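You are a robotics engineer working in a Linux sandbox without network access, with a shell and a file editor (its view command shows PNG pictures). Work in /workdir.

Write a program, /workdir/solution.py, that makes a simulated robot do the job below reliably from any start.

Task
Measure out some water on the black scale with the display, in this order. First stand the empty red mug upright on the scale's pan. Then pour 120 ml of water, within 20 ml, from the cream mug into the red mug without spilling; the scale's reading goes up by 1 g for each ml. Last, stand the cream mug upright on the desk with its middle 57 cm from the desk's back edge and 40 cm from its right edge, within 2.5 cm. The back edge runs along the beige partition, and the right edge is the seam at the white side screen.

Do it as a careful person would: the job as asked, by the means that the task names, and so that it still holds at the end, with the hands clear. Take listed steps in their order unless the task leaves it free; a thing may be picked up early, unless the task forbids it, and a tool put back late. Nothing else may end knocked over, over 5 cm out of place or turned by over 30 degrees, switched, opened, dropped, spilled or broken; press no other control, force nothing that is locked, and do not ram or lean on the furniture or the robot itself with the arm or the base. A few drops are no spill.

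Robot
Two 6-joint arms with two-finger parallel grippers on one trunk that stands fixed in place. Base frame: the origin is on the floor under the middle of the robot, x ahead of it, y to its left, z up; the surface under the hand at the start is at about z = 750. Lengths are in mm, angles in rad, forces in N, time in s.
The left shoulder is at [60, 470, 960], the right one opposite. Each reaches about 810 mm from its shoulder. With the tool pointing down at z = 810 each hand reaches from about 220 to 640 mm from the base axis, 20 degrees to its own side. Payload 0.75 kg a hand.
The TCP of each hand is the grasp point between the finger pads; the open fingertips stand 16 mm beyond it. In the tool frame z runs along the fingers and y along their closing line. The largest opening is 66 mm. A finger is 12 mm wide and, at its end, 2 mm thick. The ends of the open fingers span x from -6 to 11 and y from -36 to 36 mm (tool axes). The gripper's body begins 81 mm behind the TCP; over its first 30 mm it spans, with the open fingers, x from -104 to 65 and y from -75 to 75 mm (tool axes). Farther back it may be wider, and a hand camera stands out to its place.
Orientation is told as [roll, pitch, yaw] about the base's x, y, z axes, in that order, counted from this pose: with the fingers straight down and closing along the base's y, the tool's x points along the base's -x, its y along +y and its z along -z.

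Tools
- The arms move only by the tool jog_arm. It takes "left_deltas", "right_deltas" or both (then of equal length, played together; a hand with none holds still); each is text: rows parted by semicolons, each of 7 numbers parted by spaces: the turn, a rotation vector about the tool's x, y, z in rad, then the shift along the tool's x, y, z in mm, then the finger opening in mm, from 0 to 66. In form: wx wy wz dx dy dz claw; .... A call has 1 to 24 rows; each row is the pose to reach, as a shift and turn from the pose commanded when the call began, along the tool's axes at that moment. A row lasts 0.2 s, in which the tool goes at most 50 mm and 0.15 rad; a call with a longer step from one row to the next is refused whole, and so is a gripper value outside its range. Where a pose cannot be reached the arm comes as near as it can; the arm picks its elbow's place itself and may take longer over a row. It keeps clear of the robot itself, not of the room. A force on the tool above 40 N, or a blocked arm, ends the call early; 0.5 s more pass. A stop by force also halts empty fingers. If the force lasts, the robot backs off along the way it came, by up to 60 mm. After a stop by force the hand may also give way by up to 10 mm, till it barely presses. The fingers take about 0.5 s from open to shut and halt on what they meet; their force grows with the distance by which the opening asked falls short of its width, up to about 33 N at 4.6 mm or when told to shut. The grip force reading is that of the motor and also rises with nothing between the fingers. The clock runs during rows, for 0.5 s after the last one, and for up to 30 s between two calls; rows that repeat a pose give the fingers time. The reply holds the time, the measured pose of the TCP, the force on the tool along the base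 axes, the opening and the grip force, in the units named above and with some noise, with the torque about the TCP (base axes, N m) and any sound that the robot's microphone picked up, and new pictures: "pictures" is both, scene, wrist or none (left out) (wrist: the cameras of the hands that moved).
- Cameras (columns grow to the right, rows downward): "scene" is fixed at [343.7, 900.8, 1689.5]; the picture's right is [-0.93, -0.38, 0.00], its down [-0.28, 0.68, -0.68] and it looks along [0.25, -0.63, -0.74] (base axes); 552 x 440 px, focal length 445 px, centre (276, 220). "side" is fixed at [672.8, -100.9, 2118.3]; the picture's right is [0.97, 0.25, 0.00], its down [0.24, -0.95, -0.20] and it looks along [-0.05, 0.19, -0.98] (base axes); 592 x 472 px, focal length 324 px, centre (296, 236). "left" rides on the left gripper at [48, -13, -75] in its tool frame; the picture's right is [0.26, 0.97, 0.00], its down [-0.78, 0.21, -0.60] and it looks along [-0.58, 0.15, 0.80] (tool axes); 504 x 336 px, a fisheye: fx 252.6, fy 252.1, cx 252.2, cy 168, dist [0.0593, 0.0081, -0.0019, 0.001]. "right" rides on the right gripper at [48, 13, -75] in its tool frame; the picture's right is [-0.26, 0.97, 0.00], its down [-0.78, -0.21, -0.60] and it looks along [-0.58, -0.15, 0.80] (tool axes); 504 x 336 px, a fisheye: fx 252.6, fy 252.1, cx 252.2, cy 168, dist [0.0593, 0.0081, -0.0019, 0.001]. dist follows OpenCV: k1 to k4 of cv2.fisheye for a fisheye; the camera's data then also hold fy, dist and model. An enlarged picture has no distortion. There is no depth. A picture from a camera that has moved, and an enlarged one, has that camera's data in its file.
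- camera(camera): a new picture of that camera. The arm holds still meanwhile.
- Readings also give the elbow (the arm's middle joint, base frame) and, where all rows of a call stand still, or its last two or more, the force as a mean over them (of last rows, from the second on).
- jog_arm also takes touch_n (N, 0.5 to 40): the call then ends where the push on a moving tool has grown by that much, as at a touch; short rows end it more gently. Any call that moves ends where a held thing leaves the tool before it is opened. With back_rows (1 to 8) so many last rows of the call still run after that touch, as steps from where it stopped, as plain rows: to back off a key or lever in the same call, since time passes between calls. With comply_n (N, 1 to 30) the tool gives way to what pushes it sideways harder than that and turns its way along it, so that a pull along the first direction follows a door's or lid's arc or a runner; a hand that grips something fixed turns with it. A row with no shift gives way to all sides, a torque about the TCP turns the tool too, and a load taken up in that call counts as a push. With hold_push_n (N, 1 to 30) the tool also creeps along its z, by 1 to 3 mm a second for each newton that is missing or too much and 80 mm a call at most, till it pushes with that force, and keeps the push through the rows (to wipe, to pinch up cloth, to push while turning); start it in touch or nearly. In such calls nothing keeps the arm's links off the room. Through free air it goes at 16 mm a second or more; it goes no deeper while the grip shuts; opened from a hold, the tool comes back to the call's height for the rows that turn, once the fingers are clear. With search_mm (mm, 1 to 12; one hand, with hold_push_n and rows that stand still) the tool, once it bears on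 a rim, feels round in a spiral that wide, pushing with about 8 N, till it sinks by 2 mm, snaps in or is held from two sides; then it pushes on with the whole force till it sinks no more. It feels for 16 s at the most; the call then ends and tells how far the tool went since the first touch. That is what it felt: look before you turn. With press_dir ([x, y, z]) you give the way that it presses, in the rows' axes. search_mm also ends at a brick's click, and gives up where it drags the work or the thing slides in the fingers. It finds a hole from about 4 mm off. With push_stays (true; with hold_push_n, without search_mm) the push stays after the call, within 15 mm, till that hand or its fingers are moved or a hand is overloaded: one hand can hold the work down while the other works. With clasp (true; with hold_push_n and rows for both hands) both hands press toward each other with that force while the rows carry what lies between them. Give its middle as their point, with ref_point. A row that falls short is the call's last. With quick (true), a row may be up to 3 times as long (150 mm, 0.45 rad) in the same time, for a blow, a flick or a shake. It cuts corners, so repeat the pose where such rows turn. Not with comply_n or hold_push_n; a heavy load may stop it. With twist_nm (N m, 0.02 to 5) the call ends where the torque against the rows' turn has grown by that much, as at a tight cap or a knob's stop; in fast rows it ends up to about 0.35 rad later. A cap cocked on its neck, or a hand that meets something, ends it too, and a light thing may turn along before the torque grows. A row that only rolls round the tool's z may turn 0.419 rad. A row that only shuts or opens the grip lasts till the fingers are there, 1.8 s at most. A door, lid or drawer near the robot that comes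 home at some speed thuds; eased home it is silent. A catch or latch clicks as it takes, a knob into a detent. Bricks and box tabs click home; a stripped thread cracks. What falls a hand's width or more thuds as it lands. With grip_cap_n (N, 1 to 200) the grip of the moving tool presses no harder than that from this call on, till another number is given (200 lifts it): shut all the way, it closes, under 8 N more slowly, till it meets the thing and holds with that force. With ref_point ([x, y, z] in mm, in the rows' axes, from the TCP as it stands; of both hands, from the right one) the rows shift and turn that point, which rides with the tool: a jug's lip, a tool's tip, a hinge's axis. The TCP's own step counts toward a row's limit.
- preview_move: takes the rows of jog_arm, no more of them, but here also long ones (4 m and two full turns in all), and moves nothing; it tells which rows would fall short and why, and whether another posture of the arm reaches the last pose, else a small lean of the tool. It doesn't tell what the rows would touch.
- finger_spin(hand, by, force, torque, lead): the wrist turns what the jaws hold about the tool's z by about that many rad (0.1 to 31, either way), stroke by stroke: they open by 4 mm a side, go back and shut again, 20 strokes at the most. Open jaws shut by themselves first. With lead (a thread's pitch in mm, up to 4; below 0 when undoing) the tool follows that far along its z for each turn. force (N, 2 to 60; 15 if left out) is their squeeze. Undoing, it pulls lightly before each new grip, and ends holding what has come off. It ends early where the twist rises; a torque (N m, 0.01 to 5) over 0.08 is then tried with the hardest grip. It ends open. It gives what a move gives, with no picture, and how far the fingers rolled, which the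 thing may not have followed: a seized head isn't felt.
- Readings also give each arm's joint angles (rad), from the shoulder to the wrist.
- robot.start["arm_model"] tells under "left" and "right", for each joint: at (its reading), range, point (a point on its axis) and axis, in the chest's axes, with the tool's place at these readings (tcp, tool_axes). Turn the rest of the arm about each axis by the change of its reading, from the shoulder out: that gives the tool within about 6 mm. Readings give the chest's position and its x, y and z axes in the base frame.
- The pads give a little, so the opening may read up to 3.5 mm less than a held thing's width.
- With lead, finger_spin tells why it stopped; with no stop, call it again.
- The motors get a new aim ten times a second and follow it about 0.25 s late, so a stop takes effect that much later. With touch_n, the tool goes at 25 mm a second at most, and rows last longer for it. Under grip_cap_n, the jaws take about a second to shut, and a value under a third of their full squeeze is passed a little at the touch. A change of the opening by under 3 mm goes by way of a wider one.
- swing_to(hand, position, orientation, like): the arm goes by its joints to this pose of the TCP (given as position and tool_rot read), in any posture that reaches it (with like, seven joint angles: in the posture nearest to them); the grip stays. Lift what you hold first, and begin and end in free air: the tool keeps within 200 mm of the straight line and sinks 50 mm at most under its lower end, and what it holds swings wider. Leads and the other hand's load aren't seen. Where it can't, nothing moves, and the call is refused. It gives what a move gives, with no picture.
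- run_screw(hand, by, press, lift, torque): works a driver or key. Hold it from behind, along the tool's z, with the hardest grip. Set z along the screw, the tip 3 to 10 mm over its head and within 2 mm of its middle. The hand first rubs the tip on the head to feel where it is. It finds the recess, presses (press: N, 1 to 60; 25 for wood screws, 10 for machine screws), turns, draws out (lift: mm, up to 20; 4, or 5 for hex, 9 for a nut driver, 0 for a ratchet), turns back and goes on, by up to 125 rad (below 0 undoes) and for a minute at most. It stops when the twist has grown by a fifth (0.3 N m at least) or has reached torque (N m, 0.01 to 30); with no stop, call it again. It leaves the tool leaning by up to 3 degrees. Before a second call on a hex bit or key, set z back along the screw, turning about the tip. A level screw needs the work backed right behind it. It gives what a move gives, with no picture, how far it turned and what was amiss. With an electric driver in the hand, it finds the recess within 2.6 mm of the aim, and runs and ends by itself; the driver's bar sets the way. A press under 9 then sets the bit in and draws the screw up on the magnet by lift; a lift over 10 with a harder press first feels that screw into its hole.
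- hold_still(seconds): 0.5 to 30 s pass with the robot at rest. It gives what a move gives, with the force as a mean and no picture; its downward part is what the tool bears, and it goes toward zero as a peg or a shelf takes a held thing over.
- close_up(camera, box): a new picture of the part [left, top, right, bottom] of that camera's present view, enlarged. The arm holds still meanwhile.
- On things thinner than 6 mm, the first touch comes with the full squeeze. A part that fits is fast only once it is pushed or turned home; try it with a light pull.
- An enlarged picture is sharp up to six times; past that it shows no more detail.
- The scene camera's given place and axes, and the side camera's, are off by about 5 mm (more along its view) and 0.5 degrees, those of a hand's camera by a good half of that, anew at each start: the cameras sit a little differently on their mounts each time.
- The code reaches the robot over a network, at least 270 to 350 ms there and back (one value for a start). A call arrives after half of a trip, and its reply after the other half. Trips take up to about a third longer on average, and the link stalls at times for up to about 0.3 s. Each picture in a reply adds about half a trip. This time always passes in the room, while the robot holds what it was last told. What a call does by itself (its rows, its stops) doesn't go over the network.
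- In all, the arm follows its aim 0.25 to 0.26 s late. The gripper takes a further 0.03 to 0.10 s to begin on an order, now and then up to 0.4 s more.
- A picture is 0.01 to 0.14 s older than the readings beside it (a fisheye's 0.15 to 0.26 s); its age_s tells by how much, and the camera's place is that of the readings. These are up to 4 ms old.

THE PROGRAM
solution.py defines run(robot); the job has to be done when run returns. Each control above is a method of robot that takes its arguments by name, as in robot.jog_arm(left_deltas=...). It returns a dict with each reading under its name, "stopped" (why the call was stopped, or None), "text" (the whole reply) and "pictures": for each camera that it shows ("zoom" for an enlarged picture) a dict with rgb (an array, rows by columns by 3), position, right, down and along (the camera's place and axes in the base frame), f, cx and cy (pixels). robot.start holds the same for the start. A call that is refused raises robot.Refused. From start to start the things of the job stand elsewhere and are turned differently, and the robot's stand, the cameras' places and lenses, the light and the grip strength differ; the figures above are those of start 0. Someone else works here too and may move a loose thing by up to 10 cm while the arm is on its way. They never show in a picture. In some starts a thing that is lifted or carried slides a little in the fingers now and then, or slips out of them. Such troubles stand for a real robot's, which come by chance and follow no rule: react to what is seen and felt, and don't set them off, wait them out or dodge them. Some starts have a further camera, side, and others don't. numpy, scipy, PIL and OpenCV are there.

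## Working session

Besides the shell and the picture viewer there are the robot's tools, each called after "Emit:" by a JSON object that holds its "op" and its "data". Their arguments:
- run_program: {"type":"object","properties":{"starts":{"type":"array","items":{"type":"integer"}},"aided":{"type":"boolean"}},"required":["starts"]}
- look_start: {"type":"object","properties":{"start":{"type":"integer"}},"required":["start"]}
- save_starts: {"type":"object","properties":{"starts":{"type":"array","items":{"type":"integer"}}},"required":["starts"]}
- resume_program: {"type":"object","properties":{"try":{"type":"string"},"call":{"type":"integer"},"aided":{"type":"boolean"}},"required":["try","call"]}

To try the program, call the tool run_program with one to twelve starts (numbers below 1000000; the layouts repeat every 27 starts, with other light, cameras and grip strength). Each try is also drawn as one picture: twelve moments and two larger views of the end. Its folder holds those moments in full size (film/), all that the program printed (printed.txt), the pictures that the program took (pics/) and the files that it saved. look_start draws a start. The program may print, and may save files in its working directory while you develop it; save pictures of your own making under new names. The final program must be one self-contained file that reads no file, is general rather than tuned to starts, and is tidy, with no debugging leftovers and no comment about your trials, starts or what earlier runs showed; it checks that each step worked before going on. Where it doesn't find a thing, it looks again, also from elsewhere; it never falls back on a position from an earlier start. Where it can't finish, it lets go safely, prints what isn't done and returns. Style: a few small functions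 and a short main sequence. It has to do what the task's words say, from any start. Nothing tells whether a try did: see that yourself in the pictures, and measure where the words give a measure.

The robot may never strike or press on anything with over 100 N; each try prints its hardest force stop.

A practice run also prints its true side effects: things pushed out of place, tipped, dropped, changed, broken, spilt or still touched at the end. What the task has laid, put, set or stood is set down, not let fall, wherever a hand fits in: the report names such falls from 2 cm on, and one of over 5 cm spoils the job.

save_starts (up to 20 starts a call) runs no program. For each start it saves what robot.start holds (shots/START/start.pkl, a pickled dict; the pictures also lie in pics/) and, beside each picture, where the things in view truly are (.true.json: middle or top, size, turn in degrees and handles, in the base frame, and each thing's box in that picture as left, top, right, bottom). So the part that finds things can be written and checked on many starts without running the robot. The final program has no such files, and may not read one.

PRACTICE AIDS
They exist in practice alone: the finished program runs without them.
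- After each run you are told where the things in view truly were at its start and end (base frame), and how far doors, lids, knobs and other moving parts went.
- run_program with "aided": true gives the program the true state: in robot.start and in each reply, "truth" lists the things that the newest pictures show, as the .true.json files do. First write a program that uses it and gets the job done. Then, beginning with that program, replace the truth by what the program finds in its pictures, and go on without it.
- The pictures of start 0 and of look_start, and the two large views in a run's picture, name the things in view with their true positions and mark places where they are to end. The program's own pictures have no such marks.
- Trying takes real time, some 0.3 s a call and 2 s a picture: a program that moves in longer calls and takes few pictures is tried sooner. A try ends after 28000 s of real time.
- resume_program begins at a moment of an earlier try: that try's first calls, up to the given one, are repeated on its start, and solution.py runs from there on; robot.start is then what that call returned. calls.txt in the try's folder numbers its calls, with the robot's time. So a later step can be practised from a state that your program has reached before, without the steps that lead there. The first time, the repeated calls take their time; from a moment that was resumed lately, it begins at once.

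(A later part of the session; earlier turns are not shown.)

Emit:
{"op": "run_program", "data": {"starts": [0,1,2,12,19,16], "aided": true}}

```text
start 0: the program ran to its end; ended at 348 s after 185 calls; force stops 3, the hardest at 40 N; side effects: none; picture: runs/024_start0/film.png
truly, at the start (base frame, mm): mug middle [470.0, 107.0, 797.0], turned -16.0 degrees; post scale pan top [672.0, 134.0, 768.0], turned -135.0 degrees; mug middle [545.0, -117.0, 797.0], turned -135.0 degrees; spare desk top [827.0, 35.0, 750.0], turned -135.0 degrees; usb stick middle [368.0, -42.0, 754.0], turned -95.0 degrees; eraser middle [426.0, -129.0, 756.0], turned -135.0 degrees
truly, at the end (base frame, mm): mug middle [679.0, 212.0, 815.0], turned 41.0 degrees; post scale pan top [672.0, 134.0, 768.0], turned -135.0 degrees; mug middle [674.0, 57.0, 815.0], turned -73.0 degrees; spare desk top [827.0, 35.0, 750.0], turned -135.0 degrees; front right aerial middle [229.0, -719.0, 820.0], turned to -16.2 degrees (shut 0.0, open -75.0); router power plug middle [368.0, -618.0, 777.0], turned -144.0 degrees; sticky note middle [358.0, -689.0, 814.0], turned -133.0 degrees; network plug middle [286.0, -669.0, 779.0], turned -144.0 degrees; front left aerial middle [450.0, -585.0, 799.0], turned to 63.7 degrees (shut 0.0, open 75.0); pairing button middle [286.0, -742.0, 814.0], slid to -0.0 (shut 0.0, open 2.0); left aerial middle [452.0, -684.0, 835.0], turned to -11.8 degrees (shut 0.0, open -75.0); rear left aerial middle [485.0, -706.0, 824.0], turned to -0.4 degrees (shut 0.0, open 75.0); wireless router middle [374.0, -747.0, 782.0], turned -144.0 degrees; right aerial middle [262.0, -811.0, 824.0], turned to -5.1 degrees (shut 0.0, open -75.0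)
truly, parts that move: front right aerial turns from 0 (shut) to -75 (open) degrees: -16.2 at the start, -16.2 to -16.2 on the way, -16.2 at the end; front left aerial turns from 0 (shut) to 75 (open) degrees: 63.7 at the start, 63.7 to 63.7 on the way, 63.7 at the end; left aerial turns from 0 (shut) to -75 (open) degrees: -11.8 at the start, -11.8 to -11.8 on the way, -11.8 at the end; rear left aerial turns from 0 (shut) to 75 (open) degrees: -0.4 at the start, -0.4 to -0.4 on the way, -0.4 at the end; right aerial turns from 0 (shut) to -75 (open) degrees: -5.1 at the start, -5.1 to -5.1 on the way, -5.1 at the end; post scale tare button slides from 0 (shut) to 2 (open) mm: -0 at the start, -0 to -0 on the way, -0 at the end; pairing button slides from 0 (shut) to 2 (open) mm: -0 at the start, -0 to -0 on the way, -0 at the end
   STOP/SOUND 161 stopped in row 19 (left hand): the force on the tool passed its limit at 40 N (the readings are from after the stop); the commanded pose is now the measured one None
Trying again, since the left arm was stopped: stopped in row 19 (left hand): the force on the tool passed its limit at 40 N (the readings are from after the stop); the commanded pose is now the measured one.
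   STOP/SOUND 166 stopped in row 3 (left hand): the force on the tool passed its limit at 40 N (the readings are from after the stop); the commanded pose is now the measured one None
Trying again, since the left arm was stopped: stopped in row 3 (left hand): the force on the tool passed its limit at 40 N (the readings are from after the stop); the commanded pose is now the measured one.
   STOP/SOUND 169 stopped in row 11 (left hand): the force on the tool passed its limit at 40 N (the readings are from after the stop); the commanded pose is now the measured one None
Trying again, since the left arm was stopped: stopped in row 11 (left hand): the force on the tool passed its limit at 40 N (the readings are from after the stop); the commanded pose is now the measured one.
Not done, since there is no way to take the red mug: pouring the water; standing the cream mug on its mark.
The scale shows 0 ml in the red mug. That is not the amount that was asked for.

start 1: the program ran to its end; ended at 367 s after 215 calls; force stops 0; side effects: none; picture: runs/024_start1/film.png
truly, at the start (base frame, mm): mug middle [425.0, 11.0, 797.0], turned 39.0 degrees; post scale pan top [592.0, 73.0, 768.0], turned -135.0 degrees; mug middle [528.0, -158.0, 797.0], turned -135.0 degrees; spare desk top [757.0, -35.0, 750.0], turned -135.0 degrees; post scale tare button middle [479.0, 107.0, 769.0], slid to -0.0 (shut 0.0, open 2.0); usb stick middle [297.0, -113.0, 754.0], turned -95.0 degrees; eraser middle [346.0, -190.0, 756.0], turned -135.0 degrees; post scale middle [579.0, 86.0, 759.0], turned -135.0 degrees
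truly, at the end (base frame, mm): mug middle [582.0, 102.0, 815.0], turned 69.0 degrees; post scale pan top [592.0, 73.0, 768.0], turned -135.0 degrees; mug middle [490.0, -64.0, 797.0], turned -76.0 degrees; spare desk top [757.0, -35.0, 750.0], turned -135.0 degrees; front left aerial middle [379.0, -656.0, 799.0], turned to 63.7 degrees (shut 0.0, open 75.0); router power plug middle [298.0, -689.0, 777.0], turned -144.0 degrees; sticky note middle [287.0, -760.0, 814.0], turned -133.0 degrees; left aerial middle [382.0, -755.0, 835.0], turned to -11.8 degrees (shut 0.0, open -75.0); network plug middle [216.0, -740.0, 779.0], turned -144.0 degrees; front right aerial middle [158.0, -789.0, 820.0], turned to -16.2 degrees (shut 0.0, open -75.0); wi-fi button middle [238.0, -796.0, 814.0], slid to -0.0 (shut 0.0, open 2.0); rear left aerial middle [414.0, -777.0, 824.0], turned to -0.4 degrees (shut 0.0, open 75.0); pairing button middle [216.0, -813.0, 814.0], slid to -0.0 (shut 0.0, open 2.0)
truly, parts that move: post scale tare button slides from 0 (shut) to 2 (open) mm: -0 at the start, -0 to -0 on the way, -0 at the end; front left aerial turns from 0 (shut) to 75 (open) degrees: 63.7 at the start, 63.7 to 63.7 on the way, 63.7 at the end; left aerial turns from 0 (shut) to -75 (open) degrees: -11.8 at the start, -11.8 to -11.8 on the way, -11.8 at the end; front right aerial turns from 0 (shut) to -75 (open) degrees: -16.2 at the start, -16.2 to -16.2 on the way, -16.2 at the end; rear left aerial turns from 0 (shut) to 75 (open) degrees: -0.4 at the start, -0.4 to -0.4 on the way, -0.4 at the end; wi-fi button slides from 0 (shut) to 2 (open) mm: -0 at the start, -0 to -0 on the way, -0 at the end; pairing button slides from 0 (shut) to 2 (open) mm: -0 at the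 start, -0 to -0 on the way, -0 at the end
The scale shows 124 ml in the red mug.

start 2: the program ran to its end; ended at 365 s after 211 calls; force stops 0; side effects: none; picture: runs/024_start2/film.png
truly, at the start (base frame, mm): mug middle [382.0, 31.0, 797.0], turned 73.0 degrees; post scale pan top [612.0, 53.0, 768.0], turned -135.0 degrees; mug middle [513.0, -187.0, 797.0], turned -135.0 degrees; spare desk top [757.0, -35.0, 750.0], turned -135.0 degrees; usb stick middle [297.0, -113.0, 754.0], turned -95.0 degrees; eraser middle [366.0, -210.0, 756.0], turned -135.0 degrees; post scale tare button middle [499.0, 88.0, 769.0], slid to -0.0 (shut 0.0, open 2.0); post scale middle [599.0, 66.0, 759.0], turned -135.0 degrees
truly, at the end (base frame, mm): mug middle [587.0, 84.0, 815.0], turned 117.0 degrees; post scale pan top [612.0, 53.0, 768.0], turned -135.0 degrees; mug middle [491.0, -59.0, 797.0], turned -81.0 degrees; spare desk top [757.0, -35.0, 750.0], turned -135.0 degrees; front left aerial middle [379.0, -656.0, 799.0], turned to 63.7 degrees (shut 0.0, open 75.0); router power plug middle [298.0, -689.0, 777.0], turned -144.0 degrees; sticky note middle [287.0, -760.0, 814.0], turned -133.0 degrees; left aerial middle [382.0, -755.0, 835.0], turned to -11.8 degrees (shut 0.0, open -75.0); network plug middle [216.0, -740.0, 779.0], turned -144.0 degrees; front right aerial middle [158.0, -789.0, 820.0], turned to -16.2 degrees (shut 0.0, open -75.0); wi-fi button middle [238.0, -796.0, 814.0], slid to -0.0 (shut 0.0, open 2.0); eraser middle [366.0, -210.0, 756.0], turned -135.0 degrees; rear left aerial middle [414.0, -777.0, 824.0], turned to -0.4 degrees (shut 0.0, open 75.0); pairing button middle [216.0, -813.0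, 814.0], slid to -0.0 (shut 0.0, open 2.0)
truly, parts that move: post scale tare button slides from 0 (shut) to 2 (open) mm: -0 at the start, -0 to -0 on the way, -0 at the end; front left aerial turns from 0 (shut) to 75 (open) degrees: 63.7 at the start, 63.7 to 63.7 on the way, 63.7 at the end; router power button slides from 0 (shut) to 2 (open) mm: -0 at the start, -0 to -0 on the way, -0 at the end; left aerial turns from 0 (shut) to -75 (open) degrees: -11.8 at the start, -11.8 to -11.8 on the way, -11.8 at the end; wi-fi button slides from 0 (shut) to 2 (open) mm: -0 at the start, -0 to -0 on the way, -0 at the end; front right aerial turns from 0 (shut) to -75 (open) degrees: -16.2 at the start, -16.2 to -16.2 on the way, -16.2 at the end; rear left aerial turns from 0 (shut) to 75 (open) degrees: -0.4 at the start, -0.4 to -0.4 on the way, -0.4 at the end; pairing button slides from 0 (shut) to 2 (open) mm: -0 at the start, -0 to -0 on the way, -0 at the end
The scale shows 123 ml in the red mug.

start 12: the program ran to its end; ended at 421 s after 239 calls; force stops 0; side effects: none; picture: runs/024_start12/film.png
truly, at the start (base frame, mm): mug middle [310.0, 188.0, 797.0], turned 78.0 degrees; post scale pan top [547.0, 320.0, 768.0], turned -90.0 degrees; mug middle [484.0, -30.0, 797.0], turned -90.0 degrees; spare desk top [610.0, 360.0, 750.0], turned -90.0 degrees; usb stick middle [340.0, -20.0, 754.0], turned -50.0 degrees; eraser middle [559.0, -40.0, 756.0], turned -90.0 degrees; post scale tare button middle [443.0, 265.0, 769.0], slid to -0.0 (shut 0.0, open 2.0)
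truly, at the end (base frame, mm): mug middle [555.0, 334.0, 815.0], turned 73.0 degrees; post scale pan top [547.0, 320.0, 768.0], turned -90.0 degrees; mug middle [440.0, 145.0, 797.0], turned -26.0 degrees; spare desk top [610.0, 360.0, 750.0], turned -90.0 degrees; microfibre cloth middle [401.0, 679.0, 753.0], its own corners [[224.0, 833.0, 743.0], [248.0, 511.0, 754.0], [570.0, 531.0, 753.0], [544.0, 853.0, 755.0]], 100% lying open; post scale tare button middle [443.0, 265.0, 769.0], slid to -0.0 (shut 0.0, open 2.0)
truly, parts that move: post scale tare button slides from 0 (shut) to 2 (open) mm: -0 at the start, -0 to -0 on the way, -0 at the end
Trying again, since the cream mug is sliding out of the fingers.
The scale shows 121 ml in the red mug.

start 19: the program ran to its end; ended at 779 s after 402 calls; force stops 0; side effects: none; picture: runs/024_start19/film.png
truly, at the start (base frame, mm): mug middle [269.0, 107.0, 797.0], turned -139.0 degrees; post scale pan top [385.0, 320.0, 768.0], turned -90.0 degrees; mug middle [523.0, -13.0, 797.0], turned -90.0 degrees; spare desk top [560.0, 360.0, 750.0], turned -90.0 degrees; usb stick middle [290.0, -20.0, 754.0], turned -50.0 degrees; eraser middle [397.0, -40.0, 756.0], turned -90.0 degrees; post scale tare button middle [281.0, 265.0, 769.0], slid to -0.0 (shut 0.0, open 2.0); post scale middle [367.0, 320.0, 759.0], turned -90.0 degrees
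truly, at the end (base frame, mm): mug middle [369.0, 316.0, 815.0], turned -171.0 degrees; post scale pan top [385.0, 320.0, 768.0], turned -90.0 degrees; mug middle [377.0, 152.0, 797.0], turned 155.0 degrees; spare desk top [560.0, 360.0, 750.0], turned -90.0 degrees; post scale middle [367.0, 320.0, 759.0], turned -90.0 degrees; post scale tare button middle [281.0, 265.0, 769.0], slid to -0.0 (shut 0.0, open 2.0); microfibre cloth middle [351.0, 679.0, 753.0], its own corners [[174.0, 833.0, 743.0], [198.0, 511.0, 754.0], [520.0, 531.0, 753.0], [494.0, 853.0, 755.0]], 100% lying open; lid middle [550.0, 760.0, 960.0], turned -90.0 degrees
truly, parts that move: post scale tare button slides from 0 (shut) to 2 (open) mm: -0 at the start, -0 to -0 on the way, -0 at the end; front left aerial turns from 0 (shut) to 75 (open) degrees: 63.7 at the start, 63.7 to 63.7 on the way, 63.7 at the end
Trying again, since the left hand cannot reach [414. 280. 996.].
Trying again, since the cream mug is not in the hand as it should be.
Trying again, since the left hand cannot reach [ 412.  281. 1000.].
Trying again, since the left hand cannot reach [ 414.  277. 1002.].
The scale shows 203 ml in the red mug. That is not the amount that was asked for.

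start 16: the program ran to its end; ended at 411 s after 237 calls; force stops 0; side effects: none; picture: runs/024_start16/film.png
truly, at the start (base frame, mm): mug middle [401.0, 30.0, 797.0], turned -62.0 degrees; post scale pan top [611.0, 54.0, 768.0], turned -135.0 degrees; mug middle [489.0, -209.0, 797.0], turned -135.0 degrees; spare desk top [757.0, -35.0, 750.0], turned -135.0 degrees; usb stick middle [297.0, -113.0, 754.0], turned -95.0 degrees; eraser middle [365.0, -209.0, 756.0], turned -135.0 degrees; post scale tare button middle [499.0, 88.0, 769.0], slid to -0.0 (shut 0.0, open 2.0); post scale middle [598.0, 66.0, 759.0], turned -135.0 degrees
truly, at the end (base frame, mm): mug middle [613.0, 64.0, 815.0], turned -7.0 degrees; post scale pan top [611.0, 54.0, 768.0], turned -135.0 degrees; mug middle [487.0, -60.0, 797.0], turned -93.0 degrees; spare desk top [757.0, -35.0, 750.0], turned -135.0 degrees; front left aerial middle [379.0, -656.0, 799.0], turned to 63.7 degrees (shut 0.0, open 75.0); router power plug middle [298.0, -689.0, 777.0], turned -144.0 degrees; sticky note middle [287.0, -760.0, 814.0], turned -133.0 degrees; left aerial middle [382.0, -755.0, 835.0], turned to -11.8 degrees (shut 0.0, open -75.0); network plug middle [216.0, -740.0, 779.0], turned -144.0 degrees; front right aerial middle [158.0, -789.0, 820.0], turned to -16.2 degrees (shut 0.0, open -75.0); wi-fi button middle [238.0, -796.0, 814.0], slid to -0.0 (shut 0.0, open 2.0); pairing button middle [216.0, -813.0, 814.0], slid to -0.0 (shut 0.0, open 2.0); rear left aerial middle [414.0, -777.0, 824.0], turned to -0.4 degrees (shut 0.0, open 75.0)
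truly, parts that move: post scale tare button slides from 0 (shut) to 2 (open) mm: -0 at the start, -0 to -0 on the way, -0 at the end; front left aerial turns from 0 (shut) to 75 (open) degrees: 63.7 at the start, 63.7 to 63.7 on the way, 63.7 at the end; router power button slides from 0 (shut) to 2 (open) mm: -0 at the start, -0 to -0 on the way, -0 at the end; left aerial turns from 0 (shut) to -75 (open) degrees: -11.8 at the start, -11.8 to -11.8 on the way, -11.8 at the end; front right aerial turns from 0 (shut) to -75 (open) degrees: -16.2 at the start, -16.2 to -16.2 on the way, -16.2 at the end; rear left aerial turns from 0 (shut) to 75 (open) degrees: -0.4 at the start, -0.4 to -0.4 on the way, -0.4 at the end; wi-fi button slides from 0 (shut) to 2 (open) mm: -0 at the start, -0 to -0 on the way, -0 at the end; pairing button slides from 0 (shut) to 2 (open) mm: -0 at the start, -0 to -0 on the way, -0 at the end
Trying again, since the red mug is not in the hand as it should be.
The scale shows 126 ml in the red mug.
```

```bash
cd /workdir; (cd dev; python sum.py 024 | cut -c1-400); sed -n '/TAKE red/,$p' runs/024_start0/trace.txt | cut -c1-250
```

```text
024_start0 seam13.9 Rl50 Cr40 Cl50 300 B66.0 [162 !!! Mishap the left arm was stopped: stopped in row 19 (left hand): the force on the tool  HIGH [167 !!! Mishap the left arm was stopped: stopped in row 3 (left hand): the force on the tool p [170 !!! Mishap the left arm was stopped: stopped in row 11 (left hand): the force on the tool  [185 !!! Failure there is no way to take the red mug t=  344] 
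024_start1 seam5.8 Rl40 Cr30 Cl50 300 B66.0/65.9 405 B68.5/68.5 424 t=  367] goal [6. 1.] (bbox 12, axis 11)
024_start2 seam7.2 Rl50 Cr30 Cl50 300 B66.0/65.0 400 B68.5/68.2 423 t=  365] goal [8. 7.] (bbox 10, axis 17)
024_start12 seam9.0 Rl0 Cl50 300 B66.0/61.2 375 [149 !!! Mishap the cream mug is sliding out of the fingers HIGH Cl50 375 B68.9/68.9 421 t=  421] goal [ 1. -1.] (bbox 11, axis 8)
024_start16 seam4.2 Rl50 [ 57 !!! Mishap the red mug is not in the hand as it should be Rl50 Cr15 Cl50 300 B66.0/65.8 400 B69.3/69.9 426 t=  411] goal [6. 6.] (bbox 7, axis 17)
024_start19 seam8.1 Rl0 Cl50 300 B66.0 [120 !!! Mishap the left hand cannot reach [414. 280. 996.] HIGH Cl50 [156 !!! Mishap the cream mug is not in the hand as it should be Cl50 300 B78.0 [215 !!! Mishap the left hand cannot reach [ 412.  281. 1000.] HIGH Cl50 300 B90.0 [277 !!! Mishap the left hand cannot reach [ 414.  277. 1002.] HIGH Cl50 Cl0 300 B102.0/101.9 503 t=  779] goal [ 6. -2.] (bbox 
[ 50 t=   98] TAKE red left [422.1 109.7 827. ] lean 50 facing -95 grip-handle -162
[ 51 t=  101] settle left [422.1 109.7 869. ] [-0.1  0.2  0.6] [ 0.  -0.  -0.1] elbow 1.76 M 0.81
[ 54 t=  108] lifted [ 0.2  0.4 33.9] M 0.96
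[ 58 t=  111] look sc si le | scale scsi [ 8  0 -1]| red mug lesi [9 2 0] h5 tilt 8.1/9 hold r34 bite9 lean41 roll-1 gap 7.6| cream mug sisc [ 6 -2  0] h-0 | play l [-0.1  0.1 -0.2 -0.2 -0.8  0.1]
[ 58 t=  111] route [[459, 97, 787], [659, 146, 787], [659, 146, 787]]
[ 64 t=  121] look sc si le | scale sisc [ 8  0 -1]| red mug silesc [8 3 2] h5 tilt 1.1/1 hold r35 bite9 lean40 roll-0 gap 7.6| cream mug scsile [ 6 -2  0] h-0 | play l [-0.1  0.1 -0.1  0.2  0.1 -0.1]
[ 64 t=  121] SET red mug [658.7 145.7 767.5] handle 30
[ 66 t=  127] settle left [632.6 122.6 865.1] [ 0.1  0.1 -0.1] [-0.1 -0.  -0.1] elbow 1.08 M 1.25
[ 75 t=  142] look sc si le | scale sisc [ 8  0 -1]| red mug sisc [8 1 0] h4| cream mug scsile [ 6 -2  0] h-0 | play l [-0.  -0.  -0.  -0.1 -0.  -0. ]
[ 77 t=  142] look sc si | scale sisc [ 8  0 -1]| red mug sisc [8 1 0] h4| cream mug scsi [ 7 -2  0] h-0
[ 79 t=  142] look sc si | scale sisc [ 8  0 -1]| red mug sisc [8 1 0] h4| cream mug scsi [ 7 -2  0] h-0
[ 88 t=  169] look sc si ri | scale scsi [ 8  0 -1]| red mug risisc [8 1 0] h4| cream mug sirisc [ 5 -2  0] h-5 | play r [-0.  -0.  -0.1 -0.  -0.1 -0.1]
[ 88 t=  169] TAKE cream right [541.5 -77.1 827. ] lean 40 facing 45 grip-handle -93
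[ 89 t=  172] settle right [541.5 -77.1 869. ] [-0.9  1.4  0.5] [-0.1  0.4  0.2] elbow 1.43 M 0.95
[ 93 t=  182] lifted [-1.2 -1.9 30.8] M 1.28
[ 97 t=  184] look sc si ri | scale riscsi [ 8  0 -1]| red mug sisc [9 0 0] h-1| cream mug scsi [ 5 -1  1] h-6 tilt 7.8/9 hold r39 bite13 lean-32 roll2 gap 6.5 | play r [ 0.1 -0.1 -0.1  0.8  0.3  0.2]
[ 97 t=  184] route [[566, -98, 787], [436, 19, 787], [436, 19, 787]]
[102 t=  192] look sc si ri | scale scsi [ 8  0 -1]| red mug sisc [9 0 0] h-1| cream mug risisc [ 5  0 -2] h-5 tilt 1.9/2 hold r38 bite12 lean-29 roll4 gap 6.5 | play r [ 0.3 -0.1 -0.1 -0.2  0.8  0. ]
[102 t=  192] SET cream mug [435.8  18.7 749.7] handle -100
[103 t=  195] settle right [399.4  28.  844.5] [ 0.  -0.2  1.1] [-0.2 -0.1 -0.4] elbow 1.3 M 1.3
[112 t=  209] look sc si ri | scale scsi [ 8  0 -1]| red mug risisc [9 0 0] h-1| cream mug riscsi [ 6 -1  0] h0 | play r [ 0.  -0.   0.   0.5  0.1  0.2]
[112 t=  209] relay True inf
[121 t=  232] look sc si le | scale scsi [ 8  0 -1]| red mug sisc [9 0 0] h-1| cream mug scsi [ 7 -3  0] h0 | play l [0. 0. 0. 0. 0. 0.]
[121 t=  232] TAKE cream left [399.1  16.6 826.9] lean 50 facing -95 grip-handle -82
[122 t=  236] settle left [399.1  16.6 868.9] [-0.1  1.  -2.8] [0.2 0.1 0.1] elbow 1.6 M 0.88
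[125 t=  242] lifted [ 0.8  0.3 32.8] M 1.19
[129 t=  245] look sc si le | scale scsi [ 8  0 -1]| red mug sisc [9 0 0] h-1| cream mug si [ 9 -2  6] h3 tilt 6.0/7 hold r38 bite12 lean44 roll0 gap 8.3 | play l [0. 0. 0. 0. 0. 0.]
[129 t=  245] route [[433, 8, 787], [556, 114, 787], [556, 114, 787]]
[137 t=  261] look sc si le ri | scale lescsi [ 8  0 -1]| red mug sirisc [9 0 0] h-1| cream mug risisc [8 0 0] h3 tilt 0.3/0 hold r34 bite7 lean44 roll1 gap 8.3 | play l [ 0.   0.2  0.1  0.2 -0.1  0.2] | play r [-0.   0.   0.  -0.   0.1  0. ]
[140 t=  265] display right (476, np.float32(0.26412067))
[141 t=  265] display scene (300, np.float32(0.939319))
[144 t=  270] display right (478, np.float32(0.2793409))
[145 t=  270] display scene (300, np.float32(0.940963))
[145 t=  270] WEIGH 300
[147 t=  278] settle left [644.3  82.2 967.1] [-0.5 -0.7  1. ] [ 0.3 -0.2 -0.3] elbow 1.18 M 1.42
[153 t=  283] look sc si le ri | scale sirisc [ 8  0 -1]| red mug sirisc [8 1 0] h2| cream mug scsiri [9 0 1] h3 tilt 32.6/34 hold r33 bite3 lean43 roll1 gap 7.9 | play l [0. 0. 0. 0. 0. 0.] | play r [-0.  -0.1  0.   0.1  0.1  0.1]
[154 t=  286] settle left [650.   84.7 970.3] [-1.9  0.5 -1.2] [ 0.2  0.3 -0.2] elbow 1.16 M 1.42
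[160 t=  291] look sc si le ri | scale sirisc [ 8  0 -1]| red mug risc [8 1 0] h2| cream mug scsiri [10  0  0] h3 tilt 33.7/35 hold r33 bite2 lean43 roll1 gap 7.9 | play l [0. 0. 0. 0. 0. 0.] | play r [-0.  -0.   0.   0.1  0.1  0.1]
[160 t=  291] BURST 48.0 66.0
[162 t=  298] !!! Mishap the left arm was stopped: stopped in row 19 (left hand): the force on the tool passed its limit at 40 N (the readings are from after the stop); the commanded pose is now the measured one
[165 t=  308] route [[665, 119, 885], [436, 18, 885], [436, 18, 770]]
[167 t=  311] !!! Mishap the left arm was stopped: stopped in row 3 (left hand): the force on the tool passed its limit at 40 N (the readings are from after the stop); the commanded pose is now the measured one
[168 t=  313] SET cream mug [654.3 117.8 768. ] handle -31
[170 t=  317] !!! Mishap the left arm was stopped: stopped in row 11 (left hand): the force on the tool passed its limit at 40 N (the readings are from after the stop); the commanded pose is now the measured one
[171 t=  319] SET cream mug [664.6  89.6 768. ] handle -33
[173 t=  324] settle left [647.2  62.  872.8] [ 1.1 -0.8  2.4] [ 0.1 -0.3  0.2] elbow 0.77 M 1.52
[183 t=  344] look sc si | scale scsi [ 9  0 -1]| red mug sisc [8 1 1] h4| cream mug scsi [ 7 -2  1] h-0
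[185 t=  344] look sc si | scale scsi [ 9  0 -1]| red mug sisc [8 1 1] h4| cream mug scsi [ 7 -2  1] h-0
[185 t=  344] relay False inf
[185 t=  344] !!! Failure there is no way to take the red mug
[185 t=  344] END poured 0 mark [563.   18.3 749.7]
```

View /workdir/runs/024_start0/film.png

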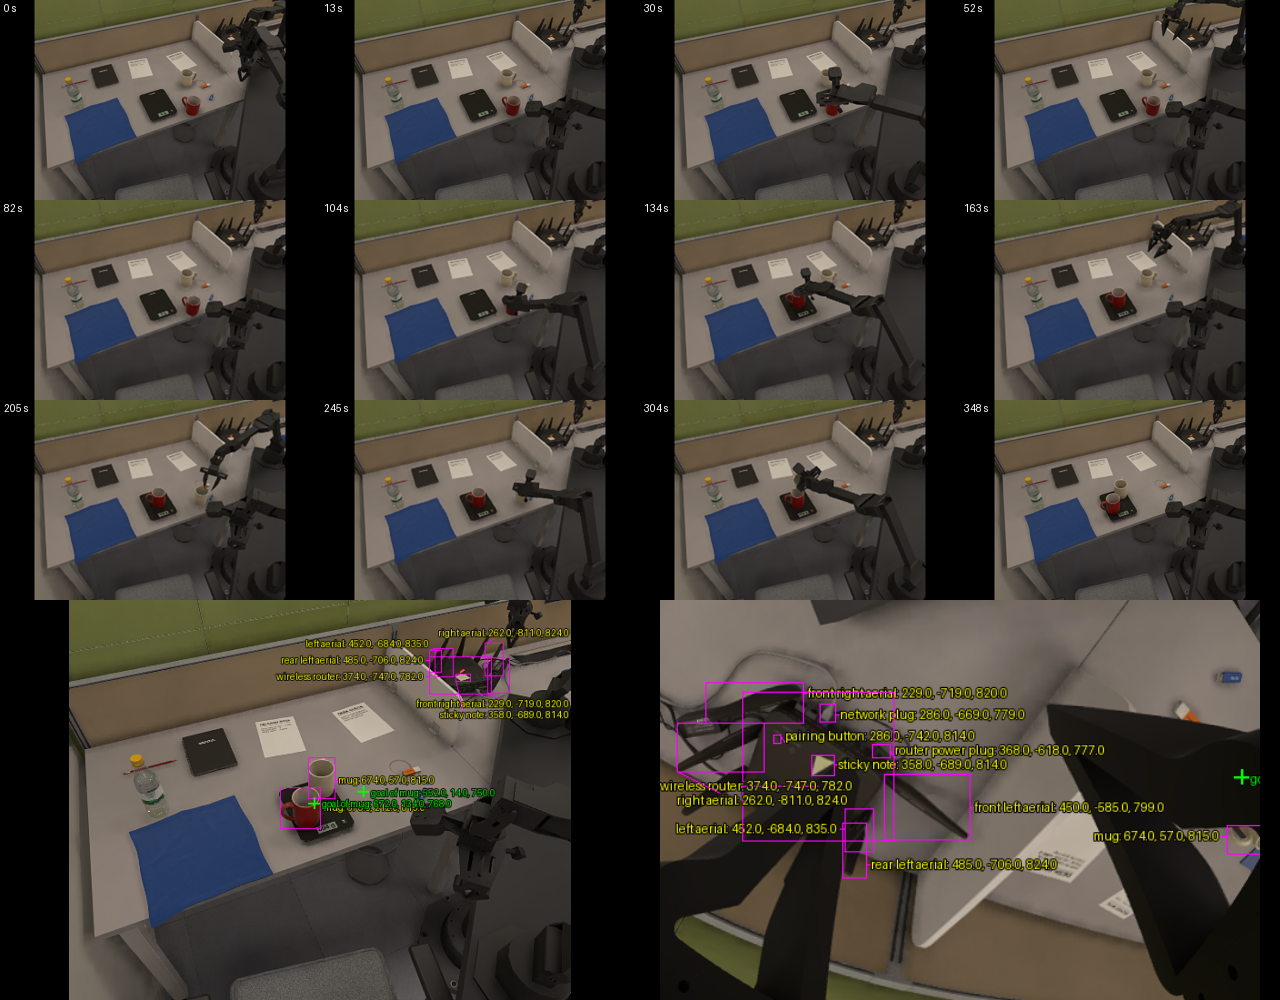

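```bash
cd /workdir/dev; cat ft.py; python ft.py 024_start0 145 173 left | cut -c1-220; sed -n '/TAKE cream/,$p' ../runs/024_start12/trace.txt | grep -v display | sed 's/| scale[^|]*| red[^|]*//; s/| play.*//' | cut -c1-200
```

```text
import sys,pickle,numpy as np
np.set_printoptions(precision=2,suppress=True,linewidth=220)
log=pickle.load(open(f'/workdir/runs/{sys.argv[1]}/log.pkl','rb'))
a,b=int(sys.argv[2]),int(sys.argv[3]); side=sys.argv[4]
for i,(n,kw,r) in enumerate(log):
    if a<=i<=b and isinstance(r,dict) and side+'_ft_force' in r:
        k=kw.get(side+'_deltas','')
        rows=k.split(';')
        print(i,n,len(rows) if k else '',np.array(r[side+'_position']),'F',np.array(r[side+'_ft_force']),'T',np.array(r[side+'_wrist_torque']),'q',np.array(r[side+'_joint angles']),r[side+'_opening'],'STOP' if r.get('stopped') else '')
        if len(sys.argv)>5 and k:
            for x in rows: print('      ',np.array(x.split(),float))
146 jog_arm 9 [532.9  85.  922.9] F [11.1 -9.6 -5.1] T [0.19 0.31 0.07] q [ 0.72  0.52  0.    1.47 -0.27  0.42  0.36] 7.9 
147 jog_arm 17 [638.4  77.2 969.8] F [ 6.8 -3.8 -6.2] T [-0.07  0.05  0.28] q [ 0.5   0.72  0.    1.18  1.29  0.37 -0.91] 7.9 
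150 hold_still  [638.2  77.5 969.5] F [ 6.1 -2.2 -6.5] T [-0.05  0.05  0.21] q [ 0.5   0.72  0.    1.18  1.29  0.37 -0.91] 7.9 
152 hold_still  [638.2  77.6 969.4] F [ 5.2 -3.  -6. ] T [-0.03  0.06  0.18] q [ 0.5   0.72  0.    1.18  1.29  0.37 -0.91] 7.9 
154 jog_arm 6 [642.8  81.2 968.7] F [-10.9   4.5  -5. ] T [-0.03 -0.06  0.33] q [ 0.48  0.73  0.    1.16  1.23  0.4  -0.79] 7.9 
157 hold_still  [643.3  81.1 969.3] F [-8.2  2.8 -6.5] T [-0.04 -0.03  0.29] q [ 0.48  0.73  0.    1.15  1.22  0.4  -0.79] 7.9 
159 hold_still  [643.5  81.1 969.8] F [-6.5  2.  -5.3] T [-0.02  0.01  0.24] q [ 0.48  0.73  0.    1.15  1.22  0.4  -0.79] 7.9 
161 jog_arm 20 [643.1  88.1 955.9] F [ 2.6 -2.3 -0.1] T [ 0.15 -0.12  0.3 ] q [ 0.46  0.74  0.    1.18  1.31  0.43 -0.83] 7.9 STOP
162 swing_to  [641.9  87.9 953.2] F [-0.8  1.2 -6.9] T [-0.16  0.15 -0.18] q [ 0.47  0.74  0.    1.18  1.3   0.43 -0.82] 7.9 
163 jog_arm  [642.   87.9 954.1] F [ 2.4 -0.3 -6.2] T [-0.12  0.19 -0.14] q [ 0.47  0.74  0.    1.18  1.3   0.43 -0.81] 7.9 
164 jog_arm 4 [642.   87.9 954.4] F [ 2.2  0.2 -5.9] T [-0.1   0.14 -0.14] q [ 0.47  0.74  0.    1.18  1.3   0.43 -0.81] 7.9 
165 jog_arm 15 [642.5  87.  974.4] F [ 15.1 -10.8   0.9] T [0.1  0.44 0.04] q [ 0.59  0.82  0.    0.76 -0.04  0.81  0.1 ] 7.9 
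166 jog_arm 21 [635.6  86.2 959.4] F [-23.7  16.1  -8.2] T [-0.38 -0.13 -0.04] q [ 0.59  0.82  0.    0.8  -0.01  0.8   0.08] 7.9 STOP
167 swing_to  [636.1  86.8 960.7] F [12.7 -7.2 -1.7] T [-0.19  0.04 -0.04] q [ 0.59  0.82  0.    0.79 -0.02  0.81  0.09] 7.6 
168 jog_arm 4 [635.9  86.8 960.6] F [11.1 -6.1 -3.1] T [-0.22  0.04 -0.01] q [ 0.59  0.82  0.    0.79 -0.02  0.81  0.09] 7.6 
169 jog_arm 14 [632.1  61.2 949.3] F [-9.   4.9 -0.7] T [ 0.24 -0.02  0.06] q [ 0.63  0.79  0.    0.95 -0.07  0.54  0.1 ] 7.9 STOP
170 swing_to  [631.8  62.4 949.6] F [-3.5  3.3 -8.5] T [-0.14 -0.26  0.01] q [ 0.63  0.79  0.    0.94 -0.07  0.55  0.1 ] 7.9 
171 jog_arm 4 [631.9  62.7 950. ] F [ 7.6 -4.7 -2.5] T [0.22 0.46 0.05] q [ 0.63  0.79  0.    0.94 -0.07  0.55  0.1 ] 7.9 
172 jog_arm 13 [642.   58.4 876.5] F [14.8 -9.3 -4. ] T [-0.37 -0.1   0.05] q [ 0.62  0.98  0.    0.78 -0.03  0.63  0.08] 5.4 
173 jog_arm 5 [642.4  56.8 874.1] F [-8.3  6.6 -4.3] T [-0.36 -0.08 -0.01] q [ 0.62  0.99  0.    0.77 -0.04  0.64  0.09] 5.4 
[ 88 t=  153] TAKE cream left [450.4 -25.2 827.3] lean 50 facing -80 grip-handle -72
[ 89 t=  156] settle left [450.4 -25.2 869.3] [ 0.6  0.2 -0.2] [0.3 0.1 0.1] elbow 1.39 M 0.97
[ 94 t=  168] lifted [-15.7  21.6  27.9] M 1.25
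[ 98 t=  170] look sc si le | cream mug sc [ 3 -1 -3] h9 tilt 13.4/15 hold r34 bite5 lean39 roll-1 gap 6.9 
[ 98 t=  170] route [[458, -11, 787], [543, 215, 787], [543, 215, 787]]
[108 t=  189] look sc si le ri | cream mug lerisisc [5 1 0] h10 tilt 1.5/2 hold r36 bite5 lean37 roll0 gap 6.7 
[114 t=  198] WEIGH 300
[116 t=  205] settle left [535.2 255.6 970.2] [ 1.1  1.6 -0.9] [ 0.7 -0.6 -0.2] elbow 1.95 M 0.98
[122 t=  209] look sc si le ri | cream mug rilescsi [ 5  2 -1] h10 tilt 31.3/32 hold r35 bite-2 lean36 roll-0 gap 5.0 
[123 t=  213] settle left [536.1 261.2 975.5] [ 1.8  0.8 -0. ] [ 0.4 -0.5  0.1] elbow 1.92 M 0.98
[129 t=  217] look sc si le ri | cream mug lerisisc [ 5  2 -1] h10 tilt 33.0/34 hold r35 bite-2 lean36 roll0 gap 5.0 
[129 t=  217] BURST 48.0 66.0
[136 t=  228] look sc si le ri | cream mug lesisc [ 5  3 -2] h12 tilt 29.5/30 hold r35 bite-2 lean36 roll3 gap 4.6 
[136 t=  228] reached 61.2
[142 t=  236] WEIGH 375
[143 t=  239] settle left [536.5 261.1 975.6] [-1.6 -0.6  2.2] [ 0.2  0.  -0.1] elbow 1.91 M 0.94
[149 t=  244] look sc si le ri | cream mug riscsi [ 5  3 -2] h11 tilt 33.8/35 hold r37 bite-3 lean36 roll5 gap 4.6 
[149 t=  244] !!! Mishap the cream mug is sliding out of the fingers
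[153 t=  257] route [[548, 289, 885], [486, -14, 885], [486, -14, 770]]
[155 t=  266] SET cream mug [486.  -13.8 750.3] handle -90
[156 t=  268] settle left [450.7 -23.6 860.6] [-0.4  1.4 -1.8] [ 0.   0.2 -0.2] elbow 1.19 M 1.3
[165 t=  286] look sc si | cream mug scsi [ 2 -2  1] h0
[171 t=  299] look sc si le | cream mug lescsi [ 2 -2  1] h0 
[171 t=  299] TAKE cream left [444.5 -35.  827.3] lean 50 facing -85 grip-handle -62
[172 t=  302] settle left [444.5 -35.  869.3] [ 1.6 -0.   1.1] [-0.1 -0.2  0. ] elbow 1.33 M 0.99
[177 t=  314] lifted [-17.3  20.9  30.2] M 1.22
[181 t=  317] look sc si le | cream mug sisc [ 2 -3  0] h6 tilt 6.5/8 hold r33 bite7 lean43 roll2 gap 7.0 
[181 t=  317] route [[457, -18, 787], [547, 215, 787], [547, 215, 787]]
[191 t=  336] look sc si le ri | cream mug risisc [4 0 0] h7 tilt 2.0/4 hold r34 bite4 lean41 roll3 gap 6.4 
[197 t=  344] WEIGH 375
[199 t=  352] settle left [545.8 256.5 970.1] [ 0.3  0.9 -1.8] [ 0.7 -0.1  0.3] elbow 2.01 M 0.94
[205 t=  356] look sc si le ri | cream mug leriscsi [ 4  2 -1] h6 tilt 32.8/34 hold r35 bite4 lean40 roll3 gap 6.3 
[205 t=  356] BURST 61.2 68.9
[212 t=  367] look sc si le ri | cream mug lesisc [ 3  1 -1] h6 tilt 33.8/35 hold r35 bite3 lean41 roll3 gap 6.4 
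[212 t=  367] reached 68.9
[218 t=  375] WEIGH 421
[221 t=  387] route [[546, 215, 787], [425, 155, 787], [425, 155, 787]]
[227 t=  395] look sc si le | cream mug lesisc [4 0 0] h6 tilt 1.4/2 hold r36 bite3 lean40 roll3 gap 6.4 
[227 t=  395] SET cream mug [425.2 155.2 749.6] handle -20
[228 t=  399] settle left [430.2 119.8 853.7] [-0.3  0.8  0.1] [-0.5  0.3  0.2] elbow 1.76 M 1.02
[237 t=  412] look sc si le | cream mug sisc [ 3 -1  0] h1 
[239 t=  421] END poured 121 mark [434.2 151.9 749.6]
```

```bash
cd /workdir/dev; sed -n '/TAKE cream/,$p' ../runs/024_start19/trace.txt | grep -v display | sed 's/| scale[^|]*| red[^|]*//; s/| play.*//' | cut -c1-200 | head -34; sed -n '/TAKE red/,$p' ../runs/024_start16/trace.txt | sed 's/| cream.*//' | head -12 | cut -c1-200
```

```text
[ 84 t=  150] TAKE cream left [490.7 -11.7 827. ] lean 50 facing -70 grip-handle -62
[ 85 t=  153] settle left [490.7 -11.7 869. ] [-0.8  0.8  1. ] [0.2 0.1 0.2] elbow 1.37 M 0.99
[ 92 t=  170] lifted [-34.1  40.2  29.1] M 1.22
[ 96 t=  173] look sc si le | cream mug sisc [ 3  0 -1] h9 tilt 11.6/13 hold r34 bite3 lean38 roll2 gap 6.8 
[ 96 t=  173] route [[490, 25, 787], [467, 255, 787], [467, 255, 787]]
[106 t=  193] look sc si le ri | cream mug lerisisc [2 6 0] h9 tilt 0.8/1 hold r36 bite3 lean36 roll2 gap 6.8 
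[112 t=  202] WEIGH 300
[114 t=  209] settle left [424.3 270.7 972.2] [-0.5 -1.  -0.9] [-0.   0.2 -0.2] elbow 2.34 M 0.7
[120 t=  214] look sc si le ri | cream mug leriscsi [ 2  6 -2] h8 tilt 33.2/35 hold r36 bite3 lean38 roll1 gap 6.7 
[120 t=  214] BURST 48.0 66.0
[120 t=  214] !!! Mishap the left hand cannot reach [414. 280. 996.]
[123 t=  226] route [[406, 305, 885], [524, 6, 885], [524, 6, 770]]
[126 t=  236] SET cream mug [523.7   5.6 750. ] handle -90
[127 t=  238] settle left [491.3  -9.5 853.9] [0.3 0.3 0.6] [ 0.2 -0.2 -0.2] elbow 1.2 M 1.38
[136 t=  258] look sc si | cream mug scsi [ 0 -1  1] h-2
[138 t=  258] look sc si | cream mug scsi [ 0 -1  0] h-2
[138 t=  258] relay False 11.862387607696544
[144 t=  274] look sc si le | cream mug lescsi [0 0 1] h-2 
[144 t=  274] TAKE cream left [489.6 -18.1 827. ] lean 50 facing -70 grip-handle -52
[145 t=  278] settle left [489.6 -18.1 869. ] [0.9 1.1 0.8] [ 0.3 -0.1  0.1] elbow 1.34 M 1.0
[152 t=  295] lifted [-34.2  39.1  29.4] M 1.22
[156 t=  297] look sc si le | cream mug  [-2 15 -1] h8 tilt 1.7/17 hold r35 bite6 lean50 roll9 gap 6.7 
[156 t=  297] !!! Mishap the cream mug is not in the hand as it should be
[157 t=  300] SET cream mug [485.2  41.6 750. ] handle -100
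[158 t=  302] settle left [455.1  22.9 851. ] [ 1.5 -1.4  0.9] [-0.2  0.1  0.1] elbow 1.65 M 1.22
[168 t=  322] look sc si | cream mug scsi [ 1 -1  0] h4
[174 t=  336] look sc si le | cream mug lescsi [0 0 0] h-1 
[174 t=  336] TAKE cream left [450.9  -2.1 827. ] lean 50 facing -85 grip-handle -37
[175 t=  339] settle left [450.9  -2.1 869. ] [-0.1  0.8 -0.6] [ 0.3 -0.   0.1] elbow 1.44 M 0.95
[180 t=  351] lifted [-16.5  19.7  28.7] M 1.22
[184 t=  353] look sc si le | cream mug sisc [ 1 -1 -1] h6 tilt 10.4/12 hold r35 bite3 lean39 roll1 gap 6.5 
[184 t=  353] route [[466, 7, 787], [467, 255, 787], [467, 255, 787]]
[194 t=  375] look sc si le ri | cream mug lerisisc [3 4 0] h7 tilt 1.1/0 hold r36 bite3 lean37 roll2 gap 6.5 
[200 t=  383] WEIGH 300
[ 49 t=   93] TAKE red left [438.2  48.6 827. ] lean 50 facing -80 grip-handle 62
[ 50 t=   96] settle left [438.2  48.6 869. ] [0.6 0.2 0.1] [-0.1 -0.2  0.1] elbow 1.69 M 0.86
[ 53 t=  103] lifted [-0.9  0.4 32.6] M 1.03
[ 57 t=  106] look sc si le | scale scsi [9 3 0]| red mug  [-2  9 -1] h-7 tilt 1.0/9 hold r39 bite10 lean-49 roll8 gap 7.3
[ 57 t=  106] !!! Mishap the red mug is not in the hand as it should be
[ 58 t=  108] SET red mug [398.9  49.8 750. ] handle -60
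[ 59 t=  110] settle left [437.8  49.8 847.4] [1.9 1.5 0.6] [ 0.2 -0.3  0.1] elbow 1.7 M 1.03
[ 68 t=  130] look sc si | scale scsi [9 3 0]| red mug sisc [9 1 1] h1
[ 75 t=  144] look sc si le | scale scsi [9 3 0]| red mug sclesi [9 1 1] h1
[ 75 t=  144] TAKE red left [377.1  36.2 827. ] lean 50 facing -100 grip-handle -142
[ 76 t=  147] settle left [377.1  36.2 869. ] [-0.1  1.2 -1. ] [ 0.1  0.1 -0.1] elbow 1.69 M 0.84
[ 79 t=  154] lifted [ 0.7  1.4 33.8] M 1.0
```

```bash
cd /workdir/dev; cat > holds.py <<'EOF'
import sys,glob,re
for d in sorted(sum((glob.glob(f'/workdir/runs/{a}_start*') for a in sys.argv[1:]),[])):
    out=''
    for l in open(d+'/trace.txt'):
        t=l[14:].strip(); w=t.split()
        if t.startswith('TAKE'): out+=f"\n  {w[1][0].upper()}{w[2][0]} lean {w[w.index('lean')+1]} γ{w[-1]}:"
        elif t.startswith('lifted'): out+=' '+t[7:]
        elif t.startswith('BURST'): out+=' B'
        elif t.startswith('look'):
            m=re.search(r'tilt ([\d.]+)/(\d+) hold r(\d+) bite(-?\d+) lean(-?\d+) roll(-?\d+) gap (\d[\d.]*)',t)
            if m: out+=f" {m[4]}/{abs(int(m[5]))}/{m[7]}"
    print(d.split('/')[-1],out)
EOF
python holds.py 024; python ft.py 024_start19 85 92 left | cut -c1-150; python ft.py 024_start12 89 94 left | cut -c1-150; python ft.py 024_start0 89 93 right | cut -c1-150
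```

```text
024_start0 
  Rl lean 50 γ-162: [ 0.2  0.4 33.9] M 0.96 9/41/7.6 9/40/7.6
  Cr lean 40 γ-93: [-1.2 -1.9 30.8] M 1.28 13/32/6.5 12/29/6.5
  Cl lean 50 γ-82: [ 0.8  0.3 32.8] M 1.19 12/44/8.3 7/44/8.3 3/43/7.9 2/43/7.9 B
024_start1 
  Rl lean 40 γ138: [-1.   2.4 32.9] M 1.07 15/26/6.0 15/27/6.2
  Cr lean 30 γ-98: [-1.6 -1.9 31. ] M 1.24 21/27/7.6 15/17/6.0
  Cl lean 50 γ-92: [-0.6  2.3 30.7] M 1.18 4/41/7.6 4/41/7.6 3/42/7.6 2/42/7.6 B 3/42/7.6 1/43/7.4 B 3/42/7.6 2/37/6.8
024_start12 
  Rl lean 0 γ158: [-2.5  0.5 35.3] M 0.81 20/1/4.6 20/1/4.6
  Cl lean 50 γ-72: [-15.7  21.6  27.9] M 1.25 5/39/6.9 5/37/6.7 -2/36/5.0 -2/36/5.0 B -2/36/4.6 -3/36/4.6
  Cl lean 50 γ-62: [-17.3  20.9  30.2] M 1.22 7/43/7.0 4/41/6.4 4/40/6.3 B 3/41/6.4 3/40/6.4
024_start16 
  Rl lean 50 γ62: [-0.9  0.4 32.6] M 1.03 10/49/7.3
  Rl lean 50 γ-142: [ 0.7  1.4 33.8] M 1.0 7/37/5.7 8/36/5.7
  Cr lean 15 γ-83: [-0.9 -0.8 35. ] M 1.13 16/14/4.6 16/14/4.6
  Cl lean 50 γ-72: [-1.5  1.4 31.9] M 1.2 17/38/5.7 8/37/5.7 5/39/5.4 5/39/5.4 B 3/38/5.4 4/39/5.4 B 4/38/5.4 4/36/5.1
024_start19 
  Rl lean 0 γ-168: [ 0.2 -1.1 36.2] M 0.82 19/0/4.9 18/0/4.9
  Cl lean 50 γ-62: [-34.1  40.2  29.1] M 1.22 3/38/6.8 3/36/6.8 3/38/6.7 B
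  Cl lean 50 γ-52: [-34.2  39.1  29.4] M 1.22 6/50/6.7
  Cl lean 50 γ-37: [-16.5  19.7  28.7] M 1.22 3/39/6.5 3/37/6.5 2/40/6.5 3/39/6.3 B
  Cl lean 50 γ-42: [-16.5  21.8  27.9] M 1.24 1/38/5.9 3/36/6.1 3/38/5.9 B
  Cl lean 50 γ-153: [-20.   17.6  32.1] M 1.21 5/40/7.6 5/38/7.6
  Cl lean 0 γ78: [-0.9  0.6 34.6] M 1.15 15/1/3.8 14/1/3.8 14/0/3.8 B 16/0/3.8 15/0/3.8
024_start2 
  Rl lean 50 γ108: [-0.4 -1.  36. ] M 0.98 8/43/8.4 8/44/8.4
  Cr lean 30 γ-118: [-0.2  2.2 34.6] M 1.18 17/26/7.0 17/29/6.8
  Cl lean 50 γ-77: [-0.5  2.4 33.7] M 1.18 9/42/8.1 9/41/7.9 10/43/7.9 9/42/7.9 B 8/43/7.9 8/43/7.9 B 9/43/7.9 4/41/7.7
85 jog_arm 6 [481.6 -14.5 865.3] F [-8.1  5.7  0.5] T [ 0.02 -0.14  0.06] q [ 0.75  0.72  0.    1.37  0.93  0.41 -1.35] 35.8 
86 jog_arm 9 [483.8 -16.5 831. ] F [-0.8  1.6  3.1] T [ 0.18  0.14 -0.26] q [ 0.75  0.79  0.    1.37  1.11  0.37 -1.55] 35.8 
87 jog_arm 4 [484.8 -16.3 831.6] F [-0.7  1.   3.8] T [ 0.42 -0.08  0.05] q [ 0.75  0.79  0.    1.37  1.12  0.37 -1.55] 11.0 
88 jog_arm 6 [480.  -16.  838.7] F [-2.4  0.7 -5. ] T [-0.04  0.02  0.12] q [ 0.76  0.77  0.    1.37  1.03  0.4  -1.45] 7.6 
89 jog_arm 10 [465.8  -0.9 836.4] F [-2.7  0.9  3.3] T [-0.02 -0.03 -0.04] q [ 0.75  0.72  0.    1.5   1.29  0.36 -1.74] 7.4 
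90 jog_arm 6 [463.1   4.5 839.7] F [-4.8  2.9 -2.9] T [ 0.08 -0.06  0.07] q [ 0.75  0.7   0.    1.51  1.16  0.37 -1.6 ] 7.2 
91 jog_arm 10 [449.   18.4 837.5] F [ 0.5 -1.7  5. ] T [ 0.28 -0.06  0.01] q [ 0.74  0.65  0.    1.64  1.45  0.35 -1.92] 7.0 
92 jog_arm 7 [446.5  26.7 849.1] F [-3.5  3.5 -9. ] T [-0.02  0.11  0.14] q [ 0.74  0.61  0.    1.64  1.23  0.37 -1.68] 6.8 
89 jog_arm 6 [439.1 -26.1 864.1] F [ 0.3 -0.8 -1.1] T [ 0.12 -0.02 -0.06] q [ 0.78  0.71  0.    1.39  1.    0.55 -1.43] 35.6 
90 jog_arm 8 [440.2 -29.1 831.1] F [-8.8  7.2  3.4] T [ 0.14 -0.19  0.25] q [ 0.78  0.78  0.    1.4   1.16  0.51 -1.61] 35.6 
91 jog_arm 4 [442.1 -27.9 831.7] F [-2.9  3.6  4.4] T [ 0.41  0.02 -0.05] q [ 0.78  0.78  0.    1.4   1.16  0.51 -1.61] 11.8 
92 jog_arm 6 [436.1 -25.8 836.7] F [-5.5  3.7 -5.8] T [ 0.   -0.16  0.31] q [ 0.78  0.75  0.    1.41  1.1   0.52 -1.54] 9.2 
93 jog_arm 9 [423.6 -11.2 835. ] F [ 5.2 -4.1  3.2] T [ 0.26  0.28 -0.32] q [ 0.77  0.7   0.    1.54  1.3   0.49 -1.76] 8.3 
94 jog_arm 7 [422.2  -4.3 849.8] F [  1.7  -0.6 -10.4] T [-0.01  0.08  0.18] q [ 0.77  0.66  0.    1.54  1.14  0.52 -1.59] 6.9 
89 jog_arm 6 [527.7 -71.2 867.5] F [-4.2 -1.2 -2.6] T [-0.03 -0.1   0.  ] q [ 0.68  0.64  0.    1.43  0.17  0.41 -0.31] 36.0 
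90 jog_arm 9 [528.4 -70.4 827.9] F [-2.2 -1.3 -0.5] T [ 0.18 -0.2  -0.06] q [ 0.68  0.71  0.    1.45  0.23  0.3  -0.37] 36.0 
91 jog_arm 4 [529.3 -71.4 828. ] F [-4.2 -3.6  0.1] T [ 0.27 -0.22 -0.11] q [ 0.68  0.71  0.    1.45  0.23  0.31 -0.37] 9.7 
92 jog_arm 7 [526.4 -72.4 840.7] F [ 5.5  6.  -7.8] T [-0.01  0.17  0.03] q [ 0.68  0.68  0.    1.45  0.2   0.36 -0.34] 6.5 
93 jog_arm 7 [527.  -73.7 856.5] F [12.6  9.8 -7. ] T [-0.17  0.55  0.04] q [ 0.68  0.65  0.    1.44  0.17  0.39 -0.3 ] 6.5 
```

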